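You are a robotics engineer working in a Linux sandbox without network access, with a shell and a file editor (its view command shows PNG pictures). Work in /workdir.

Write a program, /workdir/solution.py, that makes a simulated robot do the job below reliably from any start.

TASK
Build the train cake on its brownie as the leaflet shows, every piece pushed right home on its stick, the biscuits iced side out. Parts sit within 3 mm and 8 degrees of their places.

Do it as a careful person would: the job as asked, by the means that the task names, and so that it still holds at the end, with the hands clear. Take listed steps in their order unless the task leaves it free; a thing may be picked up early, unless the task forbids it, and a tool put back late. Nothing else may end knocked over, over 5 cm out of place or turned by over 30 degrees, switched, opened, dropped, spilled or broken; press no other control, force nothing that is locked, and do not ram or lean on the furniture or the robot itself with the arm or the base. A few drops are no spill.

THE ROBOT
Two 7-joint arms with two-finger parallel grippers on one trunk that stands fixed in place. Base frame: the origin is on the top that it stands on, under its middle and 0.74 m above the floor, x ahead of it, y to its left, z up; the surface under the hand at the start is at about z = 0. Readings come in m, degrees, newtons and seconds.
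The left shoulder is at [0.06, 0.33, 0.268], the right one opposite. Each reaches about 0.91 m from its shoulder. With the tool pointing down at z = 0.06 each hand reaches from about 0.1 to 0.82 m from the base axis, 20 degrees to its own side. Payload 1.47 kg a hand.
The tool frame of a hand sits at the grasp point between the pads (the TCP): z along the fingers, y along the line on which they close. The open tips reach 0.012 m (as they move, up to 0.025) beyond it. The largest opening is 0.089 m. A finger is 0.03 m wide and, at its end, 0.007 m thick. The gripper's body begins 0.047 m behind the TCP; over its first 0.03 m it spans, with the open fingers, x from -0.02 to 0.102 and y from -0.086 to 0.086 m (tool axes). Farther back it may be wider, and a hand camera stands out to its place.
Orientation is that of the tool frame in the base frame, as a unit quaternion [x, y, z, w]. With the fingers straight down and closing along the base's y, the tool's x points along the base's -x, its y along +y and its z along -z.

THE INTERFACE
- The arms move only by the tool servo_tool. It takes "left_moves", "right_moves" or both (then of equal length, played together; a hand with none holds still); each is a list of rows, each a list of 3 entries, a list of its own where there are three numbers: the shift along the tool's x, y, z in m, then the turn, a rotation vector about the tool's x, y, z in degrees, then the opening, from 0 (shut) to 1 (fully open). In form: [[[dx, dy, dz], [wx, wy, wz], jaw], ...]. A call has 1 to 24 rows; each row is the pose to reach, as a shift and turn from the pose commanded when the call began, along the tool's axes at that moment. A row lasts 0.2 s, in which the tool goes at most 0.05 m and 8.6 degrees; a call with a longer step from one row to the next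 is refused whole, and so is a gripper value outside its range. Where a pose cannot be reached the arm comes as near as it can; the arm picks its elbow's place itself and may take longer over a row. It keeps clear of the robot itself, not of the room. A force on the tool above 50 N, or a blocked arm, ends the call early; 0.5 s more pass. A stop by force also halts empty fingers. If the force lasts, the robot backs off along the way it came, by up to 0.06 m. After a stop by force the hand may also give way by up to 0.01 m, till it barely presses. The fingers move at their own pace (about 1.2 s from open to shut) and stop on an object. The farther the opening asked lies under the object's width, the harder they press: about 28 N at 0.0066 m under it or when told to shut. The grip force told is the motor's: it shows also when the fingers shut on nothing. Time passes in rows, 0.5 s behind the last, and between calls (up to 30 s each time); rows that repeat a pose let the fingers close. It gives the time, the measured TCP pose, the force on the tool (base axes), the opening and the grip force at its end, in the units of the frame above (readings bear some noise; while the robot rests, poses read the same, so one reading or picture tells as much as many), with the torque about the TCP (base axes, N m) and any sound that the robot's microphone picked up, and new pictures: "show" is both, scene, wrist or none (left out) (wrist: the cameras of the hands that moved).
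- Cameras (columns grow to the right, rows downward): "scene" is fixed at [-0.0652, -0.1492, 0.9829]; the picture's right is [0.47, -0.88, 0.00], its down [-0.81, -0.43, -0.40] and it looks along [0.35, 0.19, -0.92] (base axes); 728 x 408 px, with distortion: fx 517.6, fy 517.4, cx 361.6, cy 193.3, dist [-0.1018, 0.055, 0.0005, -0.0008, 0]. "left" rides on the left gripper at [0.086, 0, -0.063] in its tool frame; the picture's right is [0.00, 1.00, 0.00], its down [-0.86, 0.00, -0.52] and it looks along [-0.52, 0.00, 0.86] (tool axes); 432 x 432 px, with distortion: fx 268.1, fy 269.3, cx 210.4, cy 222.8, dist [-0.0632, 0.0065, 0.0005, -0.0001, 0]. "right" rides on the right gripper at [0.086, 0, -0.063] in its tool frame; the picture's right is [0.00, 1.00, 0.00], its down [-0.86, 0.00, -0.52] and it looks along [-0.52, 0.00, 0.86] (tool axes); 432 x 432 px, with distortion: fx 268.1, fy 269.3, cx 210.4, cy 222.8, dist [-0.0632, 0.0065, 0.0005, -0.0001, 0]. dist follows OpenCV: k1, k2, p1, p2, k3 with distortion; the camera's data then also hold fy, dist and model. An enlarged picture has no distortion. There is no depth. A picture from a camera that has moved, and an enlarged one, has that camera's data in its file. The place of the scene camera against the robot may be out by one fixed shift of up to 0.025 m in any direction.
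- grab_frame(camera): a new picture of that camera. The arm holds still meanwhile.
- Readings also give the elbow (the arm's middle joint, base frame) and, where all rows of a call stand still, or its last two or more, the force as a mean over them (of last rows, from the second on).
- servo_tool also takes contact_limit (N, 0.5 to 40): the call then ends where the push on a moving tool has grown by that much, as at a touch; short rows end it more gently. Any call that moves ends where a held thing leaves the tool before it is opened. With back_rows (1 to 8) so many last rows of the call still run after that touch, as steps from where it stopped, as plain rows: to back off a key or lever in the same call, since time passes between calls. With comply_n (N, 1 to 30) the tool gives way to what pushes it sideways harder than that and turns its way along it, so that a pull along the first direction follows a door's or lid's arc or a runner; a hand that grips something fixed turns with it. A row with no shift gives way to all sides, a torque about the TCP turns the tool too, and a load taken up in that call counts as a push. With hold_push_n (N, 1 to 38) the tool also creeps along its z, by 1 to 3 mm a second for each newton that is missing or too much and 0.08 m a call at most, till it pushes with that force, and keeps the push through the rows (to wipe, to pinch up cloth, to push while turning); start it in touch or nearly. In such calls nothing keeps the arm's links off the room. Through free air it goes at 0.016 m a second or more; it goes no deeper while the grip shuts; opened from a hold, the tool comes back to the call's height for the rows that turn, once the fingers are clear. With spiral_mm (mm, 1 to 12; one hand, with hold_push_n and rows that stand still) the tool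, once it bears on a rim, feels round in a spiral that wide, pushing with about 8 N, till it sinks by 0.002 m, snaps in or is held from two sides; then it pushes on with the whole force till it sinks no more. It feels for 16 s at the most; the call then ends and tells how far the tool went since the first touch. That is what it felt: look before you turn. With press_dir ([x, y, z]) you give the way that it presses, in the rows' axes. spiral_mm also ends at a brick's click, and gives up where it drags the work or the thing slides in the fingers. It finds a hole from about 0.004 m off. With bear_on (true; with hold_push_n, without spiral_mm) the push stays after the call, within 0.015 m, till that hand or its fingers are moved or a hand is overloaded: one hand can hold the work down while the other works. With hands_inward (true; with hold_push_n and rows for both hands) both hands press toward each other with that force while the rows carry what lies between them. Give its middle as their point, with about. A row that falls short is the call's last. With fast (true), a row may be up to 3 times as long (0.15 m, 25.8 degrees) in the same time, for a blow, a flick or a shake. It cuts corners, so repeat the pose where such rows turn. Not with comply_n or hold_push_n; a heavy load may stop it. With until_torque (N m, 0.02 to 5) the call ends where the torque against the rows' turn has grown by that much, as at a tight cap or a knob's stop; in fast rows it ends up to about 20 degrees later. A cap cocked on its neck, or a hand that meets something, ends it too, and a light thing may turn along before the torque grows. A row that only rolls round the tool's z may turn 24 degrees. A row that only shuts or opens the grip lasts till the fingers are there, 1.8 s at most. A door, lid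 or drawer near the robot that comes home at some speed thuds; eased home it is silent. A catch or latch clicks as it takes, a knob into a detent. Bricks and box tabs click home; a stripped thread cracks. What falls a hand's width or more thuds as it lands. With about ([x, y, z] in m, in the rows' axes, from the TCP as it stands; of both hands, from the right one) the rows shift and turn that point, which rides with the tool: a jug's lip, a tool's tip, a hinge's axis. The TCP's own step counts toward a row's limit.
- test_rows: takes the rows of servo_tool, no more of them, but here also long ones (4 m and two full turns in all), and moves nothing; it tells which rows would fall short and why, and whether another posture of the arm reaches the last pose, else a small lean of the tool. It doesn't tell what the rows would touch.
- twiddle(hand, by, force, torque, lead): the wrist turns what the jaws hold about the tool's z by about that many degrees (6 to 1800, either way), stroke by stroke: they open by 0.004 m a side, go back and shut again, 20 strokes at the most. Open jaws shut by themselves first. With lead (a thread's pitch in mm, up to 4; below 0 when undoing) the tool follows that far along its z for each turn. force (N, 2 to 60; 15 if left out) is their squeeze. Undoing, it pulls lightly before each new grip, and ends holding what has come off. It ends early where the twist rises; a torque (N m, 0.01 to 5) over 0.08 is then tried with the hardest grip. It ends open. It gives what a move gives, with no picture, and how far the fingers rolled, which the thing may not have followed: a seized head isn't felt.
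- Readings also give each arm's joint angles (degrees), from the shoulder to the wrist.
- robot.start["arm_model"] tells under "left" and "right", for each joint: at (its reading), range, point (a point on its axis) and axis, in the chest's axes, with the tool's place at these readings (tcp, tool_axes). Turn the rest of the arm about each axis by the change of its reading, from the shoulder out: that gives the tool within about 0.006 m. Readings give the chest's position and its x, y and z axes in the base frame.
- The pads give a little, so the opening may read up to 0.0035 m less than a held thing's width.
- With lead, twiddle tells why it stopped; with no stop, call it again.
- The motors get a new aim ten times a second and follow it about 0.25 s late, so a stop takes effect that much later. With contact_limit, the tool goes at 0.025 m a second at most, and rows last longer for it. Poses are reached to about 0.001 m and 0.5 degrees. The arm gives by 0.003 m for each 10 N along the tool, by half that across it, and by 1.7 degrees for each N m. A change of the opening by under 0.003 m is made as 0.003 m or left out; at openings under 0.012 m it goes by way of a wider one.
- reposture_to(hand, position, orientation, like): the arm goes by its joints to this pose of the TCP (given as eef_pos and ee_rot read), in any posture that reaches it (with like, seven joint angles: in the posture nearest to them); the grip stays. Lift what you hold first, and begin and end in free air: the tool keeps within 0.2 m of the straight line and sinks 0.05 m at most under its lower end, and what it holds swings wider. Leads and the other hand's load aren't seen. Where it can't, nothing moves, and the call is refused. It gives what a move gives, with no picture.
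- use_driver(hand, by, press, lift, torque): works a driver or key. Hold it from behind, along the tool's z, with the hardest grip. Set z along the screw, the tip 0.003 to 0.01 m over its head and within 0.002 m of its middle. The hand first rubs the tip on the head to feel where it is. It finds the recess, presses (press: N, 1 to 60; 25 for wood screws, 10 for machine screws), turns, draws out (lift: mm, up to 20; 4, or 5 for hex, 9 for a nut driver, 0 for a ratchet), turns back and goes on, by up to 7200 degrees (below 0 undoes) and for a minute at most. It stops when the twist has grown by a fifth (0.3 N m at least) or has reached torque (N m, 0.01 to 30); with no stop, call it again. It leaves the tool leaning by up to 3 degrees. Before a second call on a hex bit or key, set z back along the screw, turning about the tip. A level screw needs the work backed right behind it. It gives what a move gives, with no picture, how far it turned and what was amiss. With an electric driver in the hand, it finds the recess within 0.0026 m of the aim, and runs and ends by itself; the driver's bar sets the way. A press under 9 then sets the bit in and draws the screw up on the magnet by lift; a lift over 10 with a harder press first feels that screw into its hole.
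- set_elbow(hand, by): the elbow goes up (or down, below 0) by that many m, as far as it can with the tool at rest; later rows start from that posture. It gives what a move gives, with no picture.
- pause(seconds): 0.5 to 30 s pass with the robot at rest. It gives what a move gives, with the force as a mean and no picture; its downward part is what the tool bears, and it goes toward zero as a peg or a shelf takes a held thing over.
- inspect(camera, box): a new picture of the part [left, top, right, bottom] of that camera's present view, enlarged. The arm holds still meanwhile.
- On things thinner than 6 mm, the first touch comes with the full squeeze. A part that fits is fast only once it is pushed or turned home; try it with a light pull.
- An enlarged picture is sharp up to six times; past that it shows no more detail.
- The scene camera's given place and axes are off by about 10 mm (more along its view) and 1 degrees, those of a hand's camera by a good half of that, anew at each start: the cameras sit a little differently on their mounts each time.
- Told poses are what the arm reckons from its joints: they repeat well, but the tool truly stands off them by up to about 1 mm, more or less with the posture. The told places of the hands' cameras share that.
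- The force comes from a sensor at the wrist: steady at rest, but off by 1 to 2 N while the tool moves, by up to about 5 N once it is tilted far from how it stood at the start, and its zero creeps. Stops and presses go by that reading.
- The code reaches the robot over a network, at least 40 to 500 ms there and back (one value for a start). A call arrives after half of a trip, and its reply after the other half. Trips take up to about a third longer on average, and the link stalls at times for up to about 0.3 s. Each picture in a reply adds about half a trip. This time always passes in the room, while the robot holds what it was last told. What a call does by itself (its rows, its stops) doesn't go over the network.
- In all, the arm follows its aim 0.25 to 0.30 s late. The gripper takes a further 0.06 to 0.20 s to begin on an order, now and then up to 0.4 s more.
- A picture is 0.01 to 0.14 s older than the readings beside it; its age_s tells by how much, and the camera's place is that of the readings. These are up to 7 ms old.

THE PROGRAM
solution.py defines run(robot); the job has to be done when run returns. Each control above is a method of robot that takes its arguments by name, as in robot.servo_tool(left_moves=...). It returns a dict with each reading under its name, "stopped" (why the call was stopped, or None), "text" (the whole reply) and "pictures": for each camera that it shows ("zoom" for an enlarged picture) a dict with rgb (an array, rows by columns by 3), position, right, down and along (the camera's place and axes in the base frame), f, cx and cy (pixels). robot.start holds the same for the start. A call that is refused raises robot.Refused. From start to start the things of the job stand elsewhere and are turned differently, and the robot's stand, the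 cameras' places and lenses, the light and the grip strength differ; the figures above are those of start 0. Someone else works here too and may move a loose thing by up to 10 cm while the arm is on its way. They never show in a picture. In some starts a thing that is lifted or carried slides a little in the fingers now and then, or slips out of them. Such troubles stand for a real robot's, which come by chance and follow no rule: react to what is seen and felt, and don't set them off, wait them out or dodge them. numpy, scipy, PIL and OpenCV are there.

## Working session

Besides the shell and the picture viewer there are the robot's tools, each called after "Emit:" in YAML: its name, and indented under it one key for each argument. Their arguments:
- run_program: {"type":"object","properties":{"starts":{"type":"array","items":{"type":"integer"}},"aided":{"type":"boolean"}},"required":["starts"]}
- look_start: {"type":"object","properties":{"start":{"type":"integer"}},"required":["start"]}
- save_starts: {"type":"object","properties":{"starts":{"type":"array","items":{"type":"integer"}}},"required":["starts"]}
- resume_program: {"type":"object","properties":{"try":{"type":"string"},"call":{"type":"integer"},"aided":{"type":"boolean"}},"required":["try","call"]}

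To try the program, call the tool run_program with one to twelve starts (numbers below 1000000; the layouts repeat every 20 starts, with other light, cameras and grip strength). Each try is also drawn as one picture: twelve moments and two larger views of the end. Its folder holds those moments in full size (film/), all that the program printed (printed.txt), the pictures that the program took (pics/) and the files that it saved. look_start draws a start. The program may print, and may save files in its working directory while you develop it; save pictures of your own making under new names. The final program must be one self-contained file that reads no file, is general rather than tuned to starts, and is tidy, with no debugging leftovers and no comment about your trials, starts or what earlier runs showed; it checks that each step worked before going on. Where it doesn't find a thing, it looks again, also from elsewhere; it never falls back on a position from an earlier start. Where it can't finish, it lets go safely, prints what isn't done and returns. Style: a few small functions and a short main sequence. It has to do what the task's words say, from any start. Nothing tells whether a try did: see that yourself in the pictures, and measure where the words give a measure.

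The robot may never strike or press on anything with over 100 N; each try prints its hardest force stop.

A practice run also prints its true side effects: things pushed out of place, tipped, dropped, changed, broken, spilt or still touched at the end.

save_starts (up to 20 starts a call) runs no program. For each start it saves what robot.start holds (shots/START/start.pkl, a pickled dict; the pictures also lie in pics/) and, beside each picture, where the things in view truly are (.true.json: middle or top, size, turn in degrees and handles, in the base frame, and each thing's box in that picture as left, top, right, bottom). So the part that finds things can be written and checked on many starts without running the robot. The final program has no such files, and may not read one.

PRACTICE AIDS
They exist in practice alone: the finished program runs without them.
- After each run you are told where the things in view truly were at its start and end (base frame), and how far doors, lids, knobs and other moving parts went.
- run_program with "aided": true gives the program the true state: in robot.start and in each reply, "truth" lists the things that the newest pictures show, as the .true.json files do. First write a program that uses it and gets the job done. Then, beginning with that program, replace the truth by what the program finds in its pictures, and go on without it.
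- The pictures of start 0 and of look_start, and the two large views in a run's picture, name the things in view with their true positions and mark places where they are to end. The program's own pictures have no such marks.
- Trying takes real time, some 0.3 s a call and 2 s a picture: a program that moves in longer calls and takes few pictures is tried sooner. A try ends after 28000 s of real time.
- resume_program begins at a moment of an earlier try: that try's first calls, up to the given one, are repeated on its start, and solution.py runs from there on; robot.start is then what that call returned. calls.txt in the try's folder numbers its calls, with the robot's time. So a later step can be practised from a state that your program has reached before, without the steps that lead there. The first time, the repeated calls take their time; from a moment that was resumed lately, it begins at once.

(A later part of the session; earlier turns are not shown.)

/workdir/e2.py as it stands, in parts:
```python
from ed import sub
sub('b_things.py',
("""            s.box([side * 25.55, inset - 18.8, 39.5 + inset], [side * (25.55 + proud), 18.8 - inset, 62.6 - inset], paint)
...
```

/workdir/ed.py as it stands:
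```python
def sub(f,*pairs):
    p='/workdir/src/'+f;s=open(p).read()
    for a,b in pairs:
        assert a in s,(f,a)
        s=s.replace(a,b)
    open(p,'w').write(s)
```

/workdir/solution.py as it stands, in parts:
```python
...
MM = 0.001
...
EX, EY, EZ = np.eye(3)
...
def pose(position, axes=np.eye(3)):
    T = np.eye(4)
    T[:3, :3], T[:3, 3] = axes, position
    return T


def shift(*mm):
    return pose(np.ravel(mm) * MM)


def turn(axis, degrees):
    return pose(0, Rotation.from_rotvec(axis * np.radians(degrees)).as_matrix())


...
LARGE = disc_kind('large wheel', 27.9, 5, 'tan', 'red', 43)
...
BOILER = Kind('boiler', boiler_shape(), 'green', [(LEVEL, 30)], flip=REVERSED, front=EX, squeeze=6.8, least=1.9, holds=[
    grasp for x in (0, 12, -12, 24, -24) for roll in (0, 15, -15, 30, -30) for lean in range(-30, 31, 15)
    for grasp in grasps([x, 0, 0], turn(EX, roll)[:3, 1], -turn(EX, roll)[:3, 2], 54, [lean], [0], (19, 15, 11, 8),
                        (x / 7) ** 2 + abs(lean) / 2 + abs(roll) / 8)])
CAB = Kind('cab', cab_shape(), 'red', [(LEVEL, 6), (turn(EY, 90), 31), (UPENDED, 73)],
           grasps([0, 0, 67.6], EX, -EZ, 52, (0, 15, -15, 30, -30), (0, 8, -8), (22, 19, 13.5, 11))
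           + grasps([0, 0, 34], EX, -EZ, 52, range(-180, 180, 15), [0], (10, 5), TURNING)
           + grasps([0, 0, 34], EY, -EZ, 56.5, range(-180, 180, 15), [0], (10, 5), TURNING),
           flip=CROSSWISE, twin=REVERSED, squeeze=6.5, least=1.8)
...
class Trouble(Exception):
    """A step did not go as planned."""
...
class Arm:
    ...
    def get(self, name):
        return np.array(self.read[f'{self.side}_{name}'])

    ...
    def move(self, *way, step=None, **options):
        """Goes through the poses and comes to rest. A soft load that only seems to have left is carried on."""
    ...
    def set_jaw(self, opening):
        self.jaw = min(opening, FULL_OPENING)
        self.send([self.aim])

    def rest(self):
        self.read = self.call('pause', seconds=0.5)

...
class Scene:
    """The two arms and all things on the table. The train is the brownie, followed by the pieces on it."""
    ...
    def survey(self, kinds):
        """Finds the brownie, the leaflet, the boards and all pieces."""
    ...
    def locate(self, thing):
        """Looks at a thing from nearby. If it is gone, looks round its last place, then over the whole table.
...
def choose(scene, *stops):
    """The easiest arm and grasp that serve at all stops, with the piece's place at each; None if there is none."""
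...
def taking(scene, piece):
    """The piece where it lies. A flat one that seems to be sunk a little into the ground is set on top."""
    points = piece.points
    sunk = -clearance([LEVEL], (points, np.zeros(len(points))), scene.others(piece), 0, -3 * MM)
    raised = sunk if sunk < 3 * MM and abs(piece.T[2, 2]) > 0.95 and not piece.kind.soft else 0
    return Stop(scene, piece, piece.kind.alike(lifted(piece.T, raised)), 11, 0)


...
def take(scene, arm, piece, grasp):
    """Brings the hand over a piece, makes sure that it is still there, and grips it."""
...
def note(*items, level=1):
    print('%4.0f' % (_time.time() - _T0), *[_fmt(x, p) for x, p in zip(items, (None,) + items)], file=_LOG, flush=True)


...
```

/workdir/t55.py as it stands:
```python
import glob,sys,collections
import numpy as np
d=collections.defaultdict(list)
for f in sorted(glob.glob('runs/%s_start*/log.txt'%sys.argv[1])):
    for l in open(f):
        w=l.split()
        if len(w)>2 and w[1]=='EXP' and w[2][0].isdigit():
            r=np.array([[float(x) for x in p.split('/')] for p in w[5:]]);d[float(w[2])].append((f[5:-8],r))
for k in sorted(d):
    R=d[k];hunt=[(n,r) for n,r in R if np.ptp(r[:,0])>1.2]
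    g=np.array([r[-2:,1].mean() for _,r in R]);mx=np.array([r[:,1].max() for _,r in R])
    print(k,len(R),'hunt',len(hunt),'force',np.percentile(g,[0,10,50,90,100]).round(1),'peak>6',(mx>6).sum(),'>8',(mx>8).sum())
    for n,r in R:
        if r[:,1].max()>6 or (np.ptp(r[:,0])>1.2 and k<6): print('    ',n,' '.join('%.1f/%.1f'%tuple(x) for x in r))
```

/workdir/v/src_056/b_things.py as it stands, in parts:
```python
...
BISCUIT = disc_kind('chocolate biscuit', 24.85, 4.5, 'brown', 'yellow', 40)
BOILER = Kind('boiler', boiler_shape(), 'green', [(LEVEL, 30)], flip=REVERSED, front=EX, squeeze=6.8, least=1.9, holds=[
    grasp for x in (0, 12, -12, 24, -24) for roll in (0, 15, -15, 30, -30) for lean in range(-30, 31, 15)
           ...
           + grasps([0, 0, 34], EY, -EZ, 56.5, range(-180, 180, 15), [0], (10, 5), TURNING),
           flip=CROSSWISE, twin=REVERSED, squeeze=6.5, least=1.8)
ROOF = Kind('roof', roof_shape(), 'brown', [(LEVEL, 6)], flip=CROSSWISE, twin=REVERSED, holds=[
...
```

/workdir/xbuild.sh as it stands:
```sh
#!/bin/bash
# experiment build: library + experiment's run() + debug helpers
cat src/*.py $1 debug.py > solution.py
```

View /workdir/m.png

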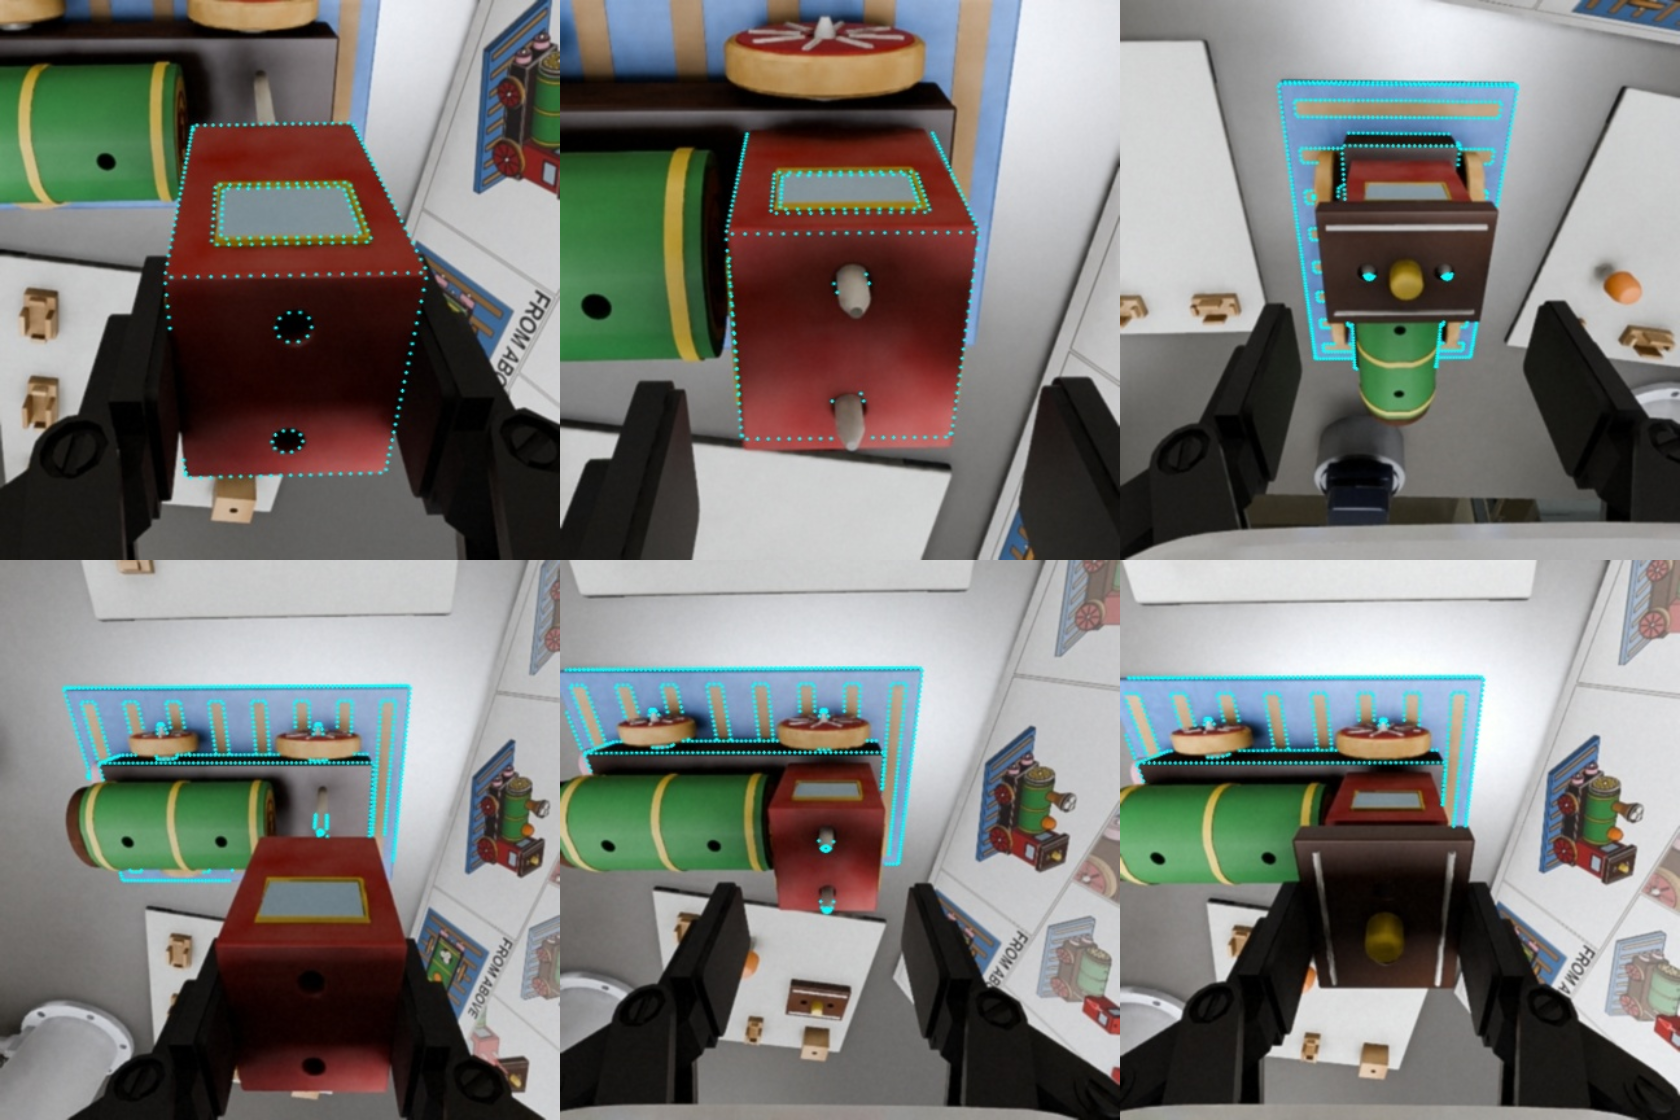

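```bash
cd /workdir && cat fc.py; awk '$2>=750 && $2<=835' runs/057_start136/calls.txt | awk '{printf "%s:%s:%s ", $1,$2,substr($4,1,5)}'; printf 'def run(robot):\n    print(robot.start["time"], robot.start["right_opening"], robot.start["right_grasp_force"], robot.start["text"][:300])\n' > solution.py
```

```text
"""call number just before the first grip of a step: fc.py RUN 'boiler'"""
import sys,re
for run in sys.argv[2:]:
    L=open(f'runs/{run}/log.txt').read().split('\n')
    m=[re.search(r'===== %s ([\d.]+) ([\d.]+)'%sys.argv[1],l) for l in L];m=[x for x in m if x][0];t0=max(float(m[1]),float(m[2]))
    C=[l.split() for l in open(f'runs/{run}/calls.txt')]
    for i,c in enumerate(C):
        if float(c[1])>t0 and all(x[3]=='pause' for x in C[i+1:i+4]) and c[3]=='servo_tool':
            print(run,'resume at',C[i-1][0],[x[3][:5]+x[1] for x in C[i-3:i+3]]);break
    k=[i for i,l in enumerate(L) if '===== %s %s'%(sys.argv[1],m[1]) in l][0]
    print('  ',[l for l in L[k:] if ' plan ' in l][0][:200])
468:750.3:servo 469:751.6:servo 470:753.7:servo 471:753.9:inspe 472:754.3:inspe 473:754.7:test_ 474:760.2:servo 475:760.4:grab_ 476:760.6:inspe 477:760.9:test_ 478:766.4:servo 479:768.0:servo 480:768.1:grab_ 481:768.4:inspe 482:768.7:test_ 483:773.8:servo 484:774.0:grab_ 485:774.2:inspe 486:775.4:test_ 487:775.5:test_ 488:776.9:servo 489:779.4:servo 490:779.6:inspe 491:781.6:servo 492:781.8:inspe 493:784.8:servo 494:786.1:servo 495:787.3:pause 496:788.5:pause 497:789.7:pause 498:790.9:pause 499:792.1:pause 500:793.8:servo 501:795.0:servo 502:796.2:pause 503:797.4:pause 504:798.6:pause 505:799.8:pause 506:802.5:servo 507:802.6:inspe 508:803.0:test_ 509:807.7:servo 510:807.9:inspe 511:809.4:servo 512:809.5:inspe 513:809.9:inspe 514:812.9:servo 515:813.0:inspe 516:813.3:inspe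 517:815.0:servo 518:816.1:pause 519:817.5:servo 520:818.8:servo 521:820.1:servo 522:821.4:servo 523:822.3:servo 524:823.6:servo 525:824.9:servo 526:826.2:servo 527:827.5:servo 528:828.8:servo 529:830.9:servo 530:831.1:inspe 531:831.5:inspe 532:832.0:test_ 533:834.8:servo 534:835.0:grab_ 
```

Emit:
resume_program:
  try: "057_start136"
  call: 499

```text
start 136: the program ran to its end; ended at 792 s after 0 calls; force stops 0; side effects: tc cab broken; tc cab is still touched; picture: runs/062_start136/film.png
truly, at the start (base frame, m): brownie chassis middle [0.271, -0.018, 0.069], turned -86.0 degrees; small biscuit wheel middle [0.209, 0.131, 0.037], turned -85.0 degrees; large biscuit wheel middle [0.202, 0.215, 0.043], turned -85.0 degrees; ring sweet middle [0.195, 0.295, 0.035], turned -85.0 degrees; small biscuit wheel middle [0.202, -0.177, 0.037], turned -96.0 degrees; large biscuit wheel middle [0.193, -0.262, 0.043], turned -96.0 degrees; ring sweet middle [0.184, -0.341, 0.035], turned -96.0 degrees; swiss roll boiler middle [0.367, 0.144, 0.033], turned -9.0 degrees; chocolate biscuit middle [0.259, -0.349, 0.04], turned -96.0 degrees; cake cab middle [0.351, -0.171, 0.042], turned 79.0 degrees; chocolate roof middle [0.337, -0.283, 0.019], turned -6.0 degrees; wafer funnel middle [0.289, 0.239, 0.019], turned -115.0 degrees; gumdrop dome middle [0.264, -0.196, 0.028], turned -62.0 degrees; train cake leaflet middle [0.532, -0.041, 0.133], turned -94.0 degrees; first train cake board middle [0.282, 0.222, 0.016], turned -85.0 degrees; second train cake board middle [0.272, -0.27, 0.016], turned -96.0 degrees
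truly, at the end (base frame, m): brownie chassis middle [0.272, -0.018, 0.069], turned -86.0 degrees; large biscuit wheel middle [0.332, -0.058, 0.042], turned 4.0 degrees; swiss roll boiler middle [0.24, -0.021, 0.081], turned -86.0 degrees; cake cab middle [0.349, -0.171, 0.042], turned 80.0 degrees; chocolate roof middle [0.337, -0.282, 0.019], turned -6.0 degrees; wafer funnel middle [0.289, 0.239, 0.019], turned -115.0 degrees; gumdrop dome middle [0.264, -0.196, 0.028], turned -62.0 degrees; second train cake board middle [0.272, -0.27, 0.016], turned -96.0 degrees; train cake leaflet middle [0.532, -0.041, 0.133], turned -94.0 degrees; first train cake board middle [0.282, 0.222, 0.016], turned -85.0 degrees
792.1 0.0461 1.5 time: 792.1
left_eef_pos: [0.2102, 0.6501, 0.301]
left_ee_rot: [0.866, 0.499, -0.001, -0.003]
left_contact_force: [-0.4, -0.2, 0.4]
left_mean force: [-0.27, -0.23, 0.33]
left_wrist_torque: [0.03, -0.06, 0.01]
left_opening: 0.06
left_grasp_force: 0.1
left_joint angles: [40.1, -82.0, -48.0, 121.6, -58
```

```bash
cd /workdir && cat > x_cab.py <<'E'

def run(robot):
    import random
    scene = Scene(robot)
    scene.survey([BOILER, CAB, LARGE, LARGE])
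    rnd = random.Random(int(robot.start['pictures']['left']['rgb'].sum()))
    def sample(arm):
        return '%.1f/%.1f' % (arm.get('opening') * 1e3, arm.get('grasp_force'))
    def trial(arm, piece, width):
        home, t0 = arm.aim, _time.time()
        for under in itertools.cycle(UNDER[piece.kind]):
            if _time.time() - t0 > 900: break
            arm.set_jaw(width + 11 * MM)
            arm.move(pose([0, 0, rnd.uniform(0, 1.5) * MM]) @ home @ shift(rnd.uniform(-1, 1), rnd.uniform(-1.2, 1.2), 0) @ turn(EZ, rnd.uniform(-1, 1)))
            t = arm.read['time']; arm.set_jaw(width - under * MM); out = ['%.1fs %s' % (arm.read['time'] - t, sample(arm))]
            for _ in range(2):
                arm.rest(); out.append(sample(arm))
            note('EXP', under + 100 * (piece.kind is BOILER), arm.side, *out)
        arm.set_jaw(width + 11 * MM)
        raise Trouble('next')
    global grip
    grip = trial
    UNDER = {CAB: (6.5, 7.2, 7.9), BOILER: (6.8, 7.5, 8.2)}
    for kind in (CAB, BOILER):
        piece = next(t for t in scene.loose if t.kind is kind)
        scene.locate(piece)
        if plan := choose(scene, taking(scene, piece)):
            piece.T = plan.places[0]
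            with contextlib.suppress(Trouble):
                take(scene, plan.arm, piece, plan.grasp)
E
./xbuild.sh x_cab.py; python -c "import ast;ast.parse(open('solution.py').read())"
```

```text
(no output)
```

Emit:
run_program:
  starts: [101,106,107,116,122,128,133,136]

```text
start 101: the program ran to its end; ended at 1469 s after 1109 calls; force stops 0; side effects: none; picture: runs/063_start101/film.png
truly, at the start (base frame, m): brownie chassis middle [0.313, -0.066, 0.069], turned -90.0 degrees; small biscuit wheel middle [0.267, 0.082, 0.037], turned -83.0 degrees; large biscuit wheel middle [0.258, 0.166, 0.043], turned -83.0 degrees; ring sweet middle [0.249, 0.246, 0.035], turned -83.0 degrees; small biscuit wheel middle [0.245, -0.23, 0.037], turned -90.0 degrees; large biscuit wheel middle [0.245, -0.315, 0.043], turned -90.0 degrees; ring sweet middle [0.245, -0.395, 0.035], turned -90.0 degrees; swiss roll boiler middle [0.382, 0.102, 0.033], turned 150.0 degrees; chocolate biscuit middle [0.32, -0.395, 0.04], turned -90.0 degrees; cake cab middle [0.311, -0.203, 0.042], turned 61.0 degrees; chocolate roof middle [0.438, -0.268, 0.019], turned 67.0 degrees; wafer funnel middle [0.358, 0.229, 0.019], turned -117.0 degrees; gumdrop dome middle [0.292, -0.27, 0.028], turned -39.0 degrees; train cake leaflet middle [0.598, 0.017, 0.133], turned -88.0 degrees; second train cake board middle [0.325, -0.315, 0.016], turned -90.0 degrees; first train cake board middle [0.337, 0.175, 0.016], turned -83.0 degrees
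truly, at the end (base frame, m): brownie chassis middle [0.313, -0.066, 0.069], turned -90.0 degrees; small biscuit wheel middle [0.267, 0.082, 0.037], turned -84.0 degrees; large biscuit wheel middle [0.257, 0.167, 0.043], turned -84.0 degrees; ring sweet middle [0.248, 0.246, 0.035], turned -84.0 degrees; small biscuit wheel middle [0.244, -0.231, 0.037], turned -90.0 degrees; large biscuit wheel middle [0.244, -0.316, 0.043], turned -90.0 degrees; ring sweet middle [0.245, -0.396, 0.035], turned -90.0 degrees; swiss roll boiler middle [0.379, 0.097, 0.033], turned 150.0 degrees; chocolate biscuit middle [0.32, -0.396, 0.04], turned -90.0 degrees; cake cab middle [0.311, -0.201, 0.042], turned 62.0 degrees; chocolate roof middle [0.437, -0.268, 0.019], turned 67.0 degrees; wafer funnel middle [0.357, 0.23, 0.019], turned -117.0 degrees; gumdrop dome middle [0.291, -0.271, 0.028], turned -39.0 degrees; first train cake board middle [0.337, 0.176, 0.016], turned -84.0 degrees; train cake leaflet middle [0.598, 0.017, 0.133], turned -88.0 degrees; second train cake board middle [0.324, -0.316, 0.016], turned -90.0 degrees

start 106: the program ran to its end; ended at 1557 s after 917 calls; force stops 0; side effects: none; picture: runs/063_start106/film.png
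truly, at the start (base frame, m): brownie chassis middle [0.253, 0.021, 0.069], turned -88.0 degrees; small biscuit wheel middle [0.194, 0.178, 0.037], turned -94.0 degrees; large biscuit wheel middle [0.2, 0.262, 0.043], turned -94.0 degrees; ring sweet middle [0.206, 0.342, 0.035], turned -94.0 degrees; small biscuit wheel middle [0.195, -0.13, 0.037], turned -90.0 degrees; large biscuit wheel middle [0.195, -0.215, 0.043], turned -90.0 degrees; ring sweet middle [0.195, -0.295, 0.035], turned -90.0 degrees; swiss roll boiler middle [0.382, 0.185, 0.033], turned -155.0 degrees; chocolate biscuit middle [0.27, -0.295, 0.04], turned -90.0 degrees; cake cab middle [0.285, -0.11, 0.042], turned 162.0 degrees; chocolate roof middle [0.371, -0.232, 0.019], turned 100.0 degrees; wafer funnel middle [0.409, 0.314, 0.017], turned -123.0 degrees; gumdrop dome middle [0.386, -0.112, 0.028], turned -11.0 degrees; second train cake board middle [0.275, -0.215, 0.016], turned -90.0 degrees; train cake leaflet middle [0.547, 0.033, 0.133], turned -90.0 degrees; first train cake board middle [0.28, 0.257, 0.016], turned -94.0 degrees
truly, at the end (base frame, m): brownie chassis middle [0.253, 0.021, 0.069], turned -88.0 degrees; small biscuit wheel middle [0.193, 0.178, 0.037], turned -94.0 degrees; large biscuit wheel middle [0.199, 0.263, 0.043], turned -94.0 degrees; ring sweet middle [0.205, 0.343, 0.035], turned -94.0 degrees; small biscuit wheel middle [0.194, -0.131, 0.037], turned -90.0 degrees; large biscuit wheel middle [0.194, -0.216, 0.043], turned -90.0 degrees; ring sweet middle [0.194, -0.296, 0.035], turned -90.0 degrees; swiss roll boiler middle [0.377, 0.196, 0.033], turned -155.0 degrees; chocolate biscuit middle [0.269, -0.296, 0.04], turned -90.0 degrees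; cake cab middle [0.287, -0.112, 0.042], turned 162.0 degrees; chocolate roof middle [0.37, -0.233, 0.019], turned 100.0 degrees; wafer funnel middle [0.407, 0.314, 0.017], turned -124.0 degrees; gumdrop dome middle [0.385, -0.113, 0.028], turned -10.0 degrees; first train cake board middle [0.279, 0.257, 0.016], turned -94.0 degrees; train cake leaflet middle [0.547, 0.033, 0.133], turned -90.0 degrees; second train cake board middle [0.274, -0.216, 0.016], turned -90.0 degrees

start 107: the program ran to its end; ended at 1523 s after 1061 calls; force stops 0; side effects: tc cab broken; picture: runs/063_start107/film.png
truly, at the start (base frame, m): brownie chassis middle [0.318, 0.064, 0.069], turned -91.0 degrees; small biscuit wheel middle [0.231, 0.234, 0.037], turned -92.0 degrees; large biscuit wheel middle [0.233, 0.319, 0.043], turned -92.0 degrees; ring sweet middle [0.236, 0.399, 0.035], turned -92.0 degrees; small biscuit wheel middle [0.247, -0.098, 0.037], turned -90.0 degrees; large biscuit wheel middle [0.248, -0.183, 0.043], turned -90.0 degrees; ring sweet middle [0.248, -0.263, 0.035], turned -90.0 degrees; swiss roll boiler middle [0.389, 0.266, 0.033], turned -22.0 degrees; chocolate biscuit middle [0.323, -0.262, 0.04], turned -90.0 degrees; cake cab middle [0.313, -0.186, 0.042], turned -59.0 degrees; chocolate roof middle [0.311, -0.072, 0.019], turned 97.0 degrees; wafer funnel middle [0.469, 0.454, 0.03], turned 165.0 degrees; gumdrop dome middle [0.424, -0.225, 0.028], turned 129.0 degrees; train cake leaflet middle [0.593, 0.092, 0.133], turned -88.0 degrees; second train cake board middle [0.328, -0.182, 0.016], turned -90.0 degrees; first train cake board middle [0.313, 0.317, 0.016], turned -92.0 degrees
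truly, at the end (base frame, m): brownie chassis middle [0.318, 0.064, 0.069], turned -91.0 degrees; small biscuit wheel middle [0.23, 0.234, 0.037], turned -92.0 degrees; large biscuit wheel middle [0.233, 0.319, 0.043], turned -92.0 degrees; ring sweet middle [0.236, 0.399, 0.035], turned -92.0 degrees; small biscuit wheel middle [0.248, -0.097, 0.037], turned -90.0 degrees; large biscuit wheel middle [0.248, -0.182, 0.043], turned -90.0 degrees; ring sweet middle [0.248, -0.262, 0.035], turned -90.0 degrees; swiss roll boiler middle [0.391, 0.27, 0.033], turned -22.0 degrees; chocolate biscuit middle [0.323, -0.262, 0.04], turned -90.0 degrees; cake cab middle [0.311, -0.185, 0.042], turned -59.0 degrees; chocolate roof middle [0.312, -0.072, 0.019], turned 97.0 degrees; wafer funnel middle [0.469, 0.454, 0.03], turned 165.0 degrees; gumdrop dome middle [0.424, -0.225, 0.028], turned 129.0 degrees; first train cake board middle [0.313, 0.317, 0.016], turned -92.0 degrees; train cake leaflet middle [0.593, 0.092, 0.133], turned -88.0 degrees

start 116: the program ran to its end; ended at 1467 s after 1100 calls; force stops 0; side effects: tc cab broken; picture: runs/063_start116/film.png
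truly, at the start (base frame, m): brownie chassis middle [0.271, -0.018, 0.069], turned -86.0 degrees; small biscuit wheel middle [0.209, 0.131, 0.037], turned -85.0 degrees; large biscuit wheel middle [0.202, 0.215, 0.043], turned -85.0 degrees; ring sweet middle [0.195, 0.295, 0.035], turned -85.0 degrees; small biscuit wheel middle [0.202, -0.177, 0.037], turned -96.0 degrees; large biscuit wheel middle [0.193, -0.262, 0.043], turned -96.0 degrees; ring sweet middle [0.184, -0.341, 0.035], turned -96.0 degrees; swiss roll boiler middle [0.367, 0.144, 0.033], turned -9.0 degrees; chocolate biscuit middle [0.259, -0.349, 0.04], turned -96.0 degrees; cake cab middle [0.351, -0.171, 0.042], turned 79.0 degrees; chocolate roof middle [0.337, -0.283, 0.019], turned -6.0 degrees; wafer funnel middle [0.289, 0.239, 0.019], turned -115.0 degrees; gumdrop dome middle [0.264, -0.196, 0.028], turned -62.0 degrees; train cake leaflet middle [0.532, -0.041, 0.133], turned -94.0 degrees; second train cake board middle [0.272, -0.27, 0.016], turned -96.0 degrees; first train cake board middle [0.282, 0.222, 0.016], turned -85.0 degrees
truly, at the end (base frame, m): brownie chassis middle [0.271, -0.018, 0.069], turned -86.0 degrees; small biscuit wheel middle [0.209, 0.131, 0.037], turned -85.0 degrees; large biscuit wheel middle [0.202, 0.215, 0.043], turned -85.0 degrees; ring sweet middle [0.196, 0.295, 0.035], turned -85.0 degrees; small biscuit wheel middle [0.202, -0.177, 0.037], turned -96.0 degrees; large biscuit wheel middle [0.193, -0.262, 0.043], turned -96.0 degrees; ring sweet middle [0.184, -0.341, 0.035], turned -96.0 degrees; swiss roll boiler middle [0.368, 0.152, 0.033], turned -8.0 degrees; chocolate biscuit middle [0.259, -0.35, 0.04], turned -96.0 degrees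; cake cab middle [0.352, -0.168, 0.042], turned 79.0 degrees; chocolate roof middle [0.336, -0.283, 0.019], turned -6.0 degrees; wafer funnel middle [0.289, 0.239, 0.019], turned -115.0 degrees; gumdrop dome middle [0.263, -0.196, 0.028], turned -62.0 degrees; first train cake board middle [0.282, 0.222, 0.016], turned -85.0 degrees; train cake leaflet middle [0.532, -0.041, 0.133], turned -94.0 degrees; second train cake board middle [0.272, -0.271, 0.016], turned -96.0 degrees

start 122: the program ran to its end; ended at 1436 s after 1108 calls; force stops 0; side effects: none; picture: runs/063_start122/film.png
truly, at the start (base frame, m): brownie chassis middle [0.304, -0.028, 0.069], turned -88.0 degrees; small biscuit wheel middle [0.245, 0.13, 0.037], turned -90.0 degrees; large biscuit wheel middle [0.245, 0.215, 0.043], turned -90.0 degrees; ring sweet middle [0.245, 0.295, 0.035], turned -90.0 degrees; small biscuit wheel middle [0.245, -0.18, 0.037], turned -90.0 degrees; large biscuit wheel middle [0.245, -0.265, 0.043], turned -90.0 degrees; ring sweet middle [0.245, -0.345, 0.035], turned -90.0 degrees; swiss roll boiler middle [0.433, 0.141, 0.033], turned 83.0 degrees; chocolate biscuit middle [0.32, -0.345, 0.04], turned -90.0 degrees; cake cab middle [0.328, -0.163, 0.042], turned 100.0 degrees; chocolate roof middle [0.424, -0.193, 0.019], turned 36.0 degrees; wafer funnel middle [0.317, 0.319, 0.019], turned -14.0 degrees; gumdrop dome middle [0.302, -0.29, 0.028], turned 112.0 degrees; train cake leaflet middle [0.605, -0.025, 0.133], turned -90.0 degrees; second train cake board middle [0.325, -0.265, 0.016], turned -90.0 degrees; first train cake board middle [0.325, 0.215, 0.016], turned -90.0 degrees
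truly, at the end (base frame, m): brownie chassis middle [0.304, -0.028, 0.069], turned -88.0 degrees; small biscuit wheel middle [0.244, 0.13, 0.037], turned -90.0 degrees; large biscuit wheel middle [0.245, 0.215, 0.043], turned -90.0 degrees; ring sweet middle [0.245, 0.295, 0.035], turned -90.0 degrees; large biscuit wheel middle [0.245, -0.265, 0.043], turned -90.0 degrees; ring sweet middle [0.245, -0.346, 0.035], turned -90.0 degrees; swiss roll boiler middle [0.416, 0.143, 0.033], turned 84.0 degrees; chocolate biscuit middle [0.32, -0.345, 0.04], turned -90.0 degrees; cake cab middle [0.328, -0.162, 0.042], turned 101.0 degrees; chocolate roof middle [0.423, -0.193, 0.019], turned 36.0 degrees; wafer funnel middle [0.316, 0.319, 0.019], turned -14.0 degrees; gumdrop dome middle [0.302, -0.29, 0.028], turned 113.0 degrees; first train cake board middle [0.325, 0.215, 0.016], turned -90.0 degrees; train cake leaflet middle [0.605, -0.025, 0.133], turned -90.0 degrees; second train cake board middle [0.325, -0.265, 0.016], turned -90.0 degrees

start 128: the program ran to its end; ended at 1464 s after 920 calls; force stops 0; side effects: none; picture: runs/063_start128/film.png
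truly, at the start (base frame, m): brownie chassis middle [0.256, -0.084, 0.069], turned -91.0 degrees; large biscuit wheel middle [0.181, 0.16, 0.043], turned -87.0 degrees; small biscuit wheel middle [0.208, -0.234, 0.037], turned -94.0 degrees; large biscuit wheel middle [0.202, -0.319, 0.043], turned -94.0 degrees; swiss roll boiler middle [0.311, 0.065, 0.033], turned 85.0 degrees; chocolate biscuit middle [0.272, -0.404, 0.04], turned -94.0 degrees; cake cab middle [0.303, -0.229, 0.042], turned -119.0 degrees; chocolate roof middle [0.347, -0.334, 0.019], turned -4.0 degrees; wafer funnel middle [0.294, 0.213, 0.019], turned 97.0 degrees; gumdrop dome middle [0.351, -0.415, 0.032], turned -94.0 degrees; train cake leaflet middle [0.534, -0.082, 0.133], turned -91.0 degrees; first train cake board middle [0.261, 0.165, 0.016], turned -87.0 degrees; second train cake board middle [0.282, -0.325, 0.016], turned -94.0 degrees
truly, at the end (base frame, m): brownie chassis middle [0.256, -0.084, 0.069], turned -91.0 degrees; small biscuit wheel middle [0.186, 0.075, 0.037], turned -87.0 degrees; large biscuit wheel middle [0.181, 0.16, 0.043], turned -87.0 degrees; ring sweet middle [0.176, 0.24, 0.035], turned -87.0 degrees; small biscuit wheel middle [0.208, -0.234, 0.037], turned -94.0 degrees; large biscuit wheel middle [0.202, -0.319, 0.043], turned -94.0 degrees; ring sweet middle [0.197, -0.399, 0.035], turned -94.0 degrees; swiss roll boiler middle [0.318, 0.063, 0.033], turned 86.0 degrees; chocolate biscuit middle [0.271, -0.404, 0.04], turned -94.0 degrees; cake cab middle [0.302, -0.23, 0.042], turned -119.0 degrees; chocolate roof middle [0.346, -0.334, 0.019], turned -4.0 degrees; wafer funnel middle [0.294, 0.213, 0.019], turned 97.0 degrees; gumdrop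 dome middle [0.351, -0.414, 0.032], turned -94.0 degrees; first train cake board middle [0.261, 0.165, 0.016], turned -87.0 degrees; train cake leaflet middle [0.534, -0.082, 0.133], turned -91.0 degrees; second train cake board middle [0.282, -0.325, 0.016], turned -94.0 degrees

start 133: the program ran to its end; ended at 934 s after 665 calls; force stops 0; side effects: tc boiler broken; picture: runs/063_start133/film.png
truly, at the start (base frame, m): brownie chassis middle [0.262, 0.024, 0.069], turned -92.0 degrees; small biscuit wheel middle [0.184, 0.183, 0.037], turned -93.0 degrees; large biscuit wheel middle [0.188, 0.268, 0.043], turned -93.0 degrees; ring sweet middle [0.191, 0.348, 0.035], turned -93.0 degrees; small biscuit wheel middle [0.207, -0.14, 0.037], turned -86.0 degrees; large biscuit wheel middle [0.212, -0.225, 0.043], turned -86.0 degrees; ring sweet middle [0.217, -0.305, 0.035], turned -86.0 degrees; swiss roll boiler middle [0.292, 0.254, 0.033], turned 91.0 degrees; chocolate biscuit middle [0.292, -0.3, 0.04], turned -86.0 degrees; cake cab middle [0.27, -0.232, 0.042], turned 81.0 degrees; chocolate roof middle [0.345, -0.188, 0.019], turned 102.0 degrees; wafer funnel middle [0.396, 0.35, 0.013], turned -102.0 degrees; gumdrop dome middle [0.328, -0.289, 0.028], turned -10.0 degrees; train cake leaflet middle [0.536, 0.04, 0.133], turned -90.0 degrees; second train cake board middle [0.292, -0.22, 0.016], turned -86.0 degrees; first train cake board middle [0.268, 0.264, 0.016], turned -93.0 degrees
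truly, at the end (base frame, m): brownie chassis middle [0.262, 0.024, 0.069], turned -92.0 degrees; small biscuit wheel middle [0.184, 0.183, 0.037], turned -93.0 degrees; large biscuit wheel middle [0.188, 0.268, 0.043], turned -93.0 degrees; ring sweet middle [0.192, 0.348, 0.035], turned -93.0 degrees; small biscuit wheel middle [0.207, -0.14, 0.037], turned -86.0 degrees; large biscuit wheel middle [0.212, -0.225, 0.043], turned -86.0 degrees; ring sweet middle [0.217, -0.305, 0.035], turned -86.0 degrees; swiss roll boiler middle [0.289, 0.255, 0.033], turned 90.0 degrees; chocolate biscuit middle [0.292, -0.3, 0.04], turned -86.0 degrees; cake cab middle [0.272, -0.201, 0.042], turned 80.0 degrees; chocolate roof middle [0.345, -0.188, 0.019], turned 102.0 degrees; wafer funnel middle [0.397, 0.35, 0.013], turned -102.0 degrees; gumdrop dome middle [0.328, -0.289, 0.028], turned -10.0 degrees; first train cake board middle [0.268, 0.264, 0.016], turned -93.0 degrees; train cake leaflet middle [0.536, 0.04, 0.133], turned -90.0 degrees

start 136: the program ran to its end; ended at 1489 s after 1072 calls; force stops 0; side effects: tc cab broken; picture: runs/063_start136/film.png
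truly, at the start (base frame, m): brownie chassis middle [0.271, -0.018, 0.069], turned -86.0 degrees; small biscuit wheel middle [0.209, 0.131, 0.037], turned -85.0 degrees; large biscuit wheel middle [0.202, 0.215, 0.043], turned -85.0 degrees; ring sweet middle [0.195, 0.295, 0.035], turned -85.0 degrees; small biscuit wheel middle [0.202, -0.177, 0.037], turned -96.0 degrees; large biscuit wheel middle [0.193, -0.262, 0.043], turned -96.0 degrees; ring sweet middle [0.184, -0.341, 0.035], turned -96.0 degrees; swiss roll boiler middle [0.367, 0.144, 0.033], turned -9.0 degrees; chocolate biscuit middle [0.259, -0.349, 0.04], turned -96.0 degrees; cake cab middle [0.351, -0.171, 0.042], turned 79.0 degrees; chocolate roof middle [0.337, -0.283, 0.019], turned -6.0 degrees; wafer funnel middle [0.289, 0.239, 0.019], turned -115.0 degrees; gumdrop dome middle [0.264, -0.196, 0.028], turned -62.0 degrees; train cake leaflet middle [0.532, -0.041, 0.133], turned -94.0 degrees; first train cake board middle [0.282, 0.222, 0.016], turned -85.0 degrees; second train cake board middle [0.272, -0.27, 0.016], turned -96.0 degrees
truly, at the end (base frame, m): brownie chassis middle [0.271, -0.018, 0.069], turned -86.0 degrees; small biscuit wheel middle [0.209, 0.131, 0.037], turned -85.0 degrees; large biscuit wheel middle [0.202, 0.216, 0.043], turned -85.0 degrees; ring sweet middle [0.195, 0.295, 0.035], turned -85.0 degrees; small biscuit wheel middle [0.202, -0.177, 0.037], turned -96.0 degrees; large biscuit wheel middle [0.193, -0.262, 0.043], turned -96.0 degrees; ring sweet middle [0.184, -0.342, 0.035], turned -96.0 degrees; swiss roll boiler middle [0.365, 0.136, 0.033], turned -9.0 degrees; chocolate biscuit middle [0.259, -0.35, 0.04], turned -96.0 degrees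; cake cab middle [0.35, -0.17, 0.042], turned 79.0 degrees; chocolate roof middle [0.336, -0.283, 0.019], turned -6.0 degrees; wafer funnel middle [0.289, 0.239, 0.019], turned -115.0 degrees; gumdrop dome middle [0.263, -0.196, 0.028], turned -62.0 degrees; first train cake board middle [0.281, 0.222, 0.016], turned -85.0 degrees; train cake leaflet middle [0.532, -0.041, 0.133], turned -94.0 degrees; second train cake board middle [0.272, -0.271, 0.016], turned -96.0 degrees
```

```bash
cd /workdir; python t55.py 063; python - <<'E'
import glob,collections
import numpy as np
for f in sorted(glob.glob('runs/063_start*/log.txt')):
    d=collections.defaultdict(list)
    for l in open(f):
        w=l.split()
        if len(w)>2 and w[1]=='EXP':
            r=np.array([[float(x) for x in p.split('/')] for p in w[5:]]);d[float(w[2])].append(r)
    print(f[5:-8],*['%.1f: n%d h%d g%.1f|'%(k,len(R),sum(np.ptp(r[:,0])>1.2 for r in R),np.median([r[-2:,1].mean() for r in R])) for k,R in sorted(d.items())])
E
```

```text
6.5 206 hunt 25 force [0.6 1.2 2.  3.2 7.1] peak>6 11 >8 7
     063_start106 48.9/7.0 46.7/2.9 46.7/2.7
     063_start107 42.5/13.9 45.6/0.9 46.1/1.4
     063_start116 43.3/11.6 46.4/1.6 46.0/1.6
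     063_start116 46.8/0.4 47.6/0.1 41.7/14.1
     063_start122 46.8/3.0 48.0/6.1 46.3/2.9
     063_start122 40.8/14.3 46.1/1.5 46.1/2.0
     063_start122 45.1/10.5 46.1/1.9 46.1/1.9
     063_start122 47.3/6.4 45.6/1.2 45.6/1.5
     063_start128 41.1/0.1 44.9/6.3 46.7/5.5
     063_start136 42.0/15.5 46.4/1.2 46.1/0.7
     063_start136 46.1/0.8 39.6/9.4 46.4/0.8
7.2 203 hunt 13 force [0.8 1.4 2.2 3.5 6. ] peak>6 7 >8 6
     063_start107 40.1/12.9 45.1/1.5 45.1/1.2
     063_start107 46.1/1.8 48.0/7.2 45.6/1.7
     063_start116 42.1/15.5 45.2/1.5 45.2/1.0
     063_start122 48.7/10.6 45.6/3.3 45.6/3.1
     063_start122 48.0/8.6 45.6/2.4 45.6/1.9
     063_start136 45.6/1.9 39.3/11.1 45.2/0.8
     063_start136 42.8/13.1 45.2/0.8 45.2/1.6
7.9 201 hunt 12 force [1.2 1.5 3.  4.  7.8] peak>6 6 >8 4
     063_start107 43.2/5.9 43.2/5.9 43.2/6.2
     063_start107 46.8/6.5 43.2/3.2 43.2/2.6
     063_start116 40.2/15.0 44.9/1.7 44.9/0.9
     063_start122 40.1/15.1 45.1/2.5 45.1/2.5
     063_start122 45.1/1.9 42.0/14.3 44.9/1.4
     063_start136 38.1/9.3 44.4/1.7 44.4/1.7
106.8 282 hunt 22 force [ 0.2  0.8  1.8  2.9 10.8] peak>6 9 >8 9
     063_start106 43.2/0.1 42.4/11.7 47.5/1.2
     063_start107 44.9/15.1 48.0/1.0 48.0/1.4
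     063_start116 46.4/9.0 47.6/1.1 47.6/0.7
     063_start122 48.0/1.7 42.7/14.2 47.5/7.3
     063_start122 45.6/11.4 47.5/1.6 47.5/1.4
     063_start128 46.7/11.0 47.6/1.6 47.6/1.5
     063_start133 45.6/14.7 45.9/0.0 47.5/1.8
     063_start136 44.0/14.5 47.6/1.1 47.9/0.7
     063_start136 47.9/1.6 44.9/12.2 47.6/1.3
107.5 282 hunt 14 force [0.  1.1 2.1 3.6 6.9] peak>6 8 >8 6
     063_start106 48.1/2.6 48.1/10.6 46.7/3.2
     063_start107 44.9/12.3 47.3/1.8 47.3/1.4
     063_start116 44.9/13.7 46.4/5.0 47.2/0.9
     063_start122 46.3/6.6 47.5/2.1 47.5/1.6
     063_start122 44.9/13.5 47.3/1.1 47.3/1.7
     063_start122 47.3/1.4 46.1/8.7 47.3/1.6
     063_start133 42.9/15.1 46.4/0.4 46.4/0.8
     063_start136 47.6/6.1 47.6/1.9 47.6/2.6
108.2 279 hunt 17 force [0.4 1.3 2.7 4.  4.9] peak>6 8 >8 4
     063_start107 41.5/15.6 46.3/2.2 46.3/2.3
     063_start107 48.5/6.3 48.5/6.6 45.6/2.3
     063_start116 48.8/7.0 44.9/4.2 45.2/4.6
     063_start116 46.4/6.3 46.0/2.2 46.0/1.3
     063_start116 42.5/16.4 46.4/1.7 46.4/0.6
     063_start128 42.0/15.1 45.6/2.4 45.6/2.6
     063_start133 41.3/13.8 46.7/1.2 46.4/1.5
     063_start133 46.4/1.2 48.3/6.1 43.5/0.0
063_start101 6.5: n32 h0 g2.9| 7.2: n31 h0 g3.1| 7.9: n31 h0 g3.6| 106.8: n37 h0 g3.0| 107.5: n37 h0 g3.7| 108.2: n37 h0 g4.2|
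063_start106 6.5: n26 h1 g3.0| 7.2: n25 h0 g3.5| 7.9: n25 h0 g3.9| 106.8: n30 h1 g2.6| 107.5: n30 h3 g3.0| 108.2: n30 h0 g3.2|
063_start107 6.5: n30 h3 g1.6| 7.2: n30 h2 g2.0| 7.9: n30 h2 g3.3| 106.8: n35 h1 g1.8| 107.5: n35 h2 g2.5| 108.2: n35 h3 g3.1|
063_start116 6.5: n31 h5 g1.5| 7.2: n31 h2 g1.5| 7.9: n30 h3 g1.8| 106.8: n37 h2 g1.3| 107.5: n37 h1 g1.4| 108.2: n37 h5 g1.6|
063_start122 6.5: n32 h5 g1.9| 7.2: n31 h4 g2.2| 7.9: n31 h5 g3.1| 106.8: n37 h7 g1.7| 107.5: n37 h5 g1.9| 108.2: n36 h1 g2.3|
063_start128 6.5: n25 h1 g2.0| 7.2: n25 h2 g2.3| 7.9: n24 h1 g2.8| 106.8: n31 h1 g1.8| 107.5: n31 h2 g1.9| 108.2: n31 h2 g2.4|
063_start133 106.8: n39 h6 g0.8| 107.5: n39 h1 g1.1| 108.2: n38 h5 g1.3|
063_start136 6.5: n30 h10 g1.4| 7.2: n30 h3 g1.5| 7.9: n30 h1 g1.7| 106.8: n36 h4 g2.0| 107.5: n36 h0 g2.2| 108.2: n35 h1 g3.0|
```

```bash
cd /workdir && PYTHONPATH=. python - <<'E'
from ed import sub
sub('b_things.py',("squeeze=6.8, least=1.9","squeeze=7.2, least=1.9"),("squeeze=6.5, least=1.8","squeeze=6.1, least=1.5"))
E
./build.sh; python strip.py; wc -l final.py; cp -r src v/src_064
```

```text
1777 lines; 0 over 130; 0 over 120
longest functions [(20, 'feel_along'), (21, 'locate'), (23, 'mount'), (24, 'match_edges'), (24, 'search'), (25, 'sight_load'), (26, 'cast'), (26, 'line_up'), (27, 'choose'), (29, 'survey')]
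1776 final.py
```

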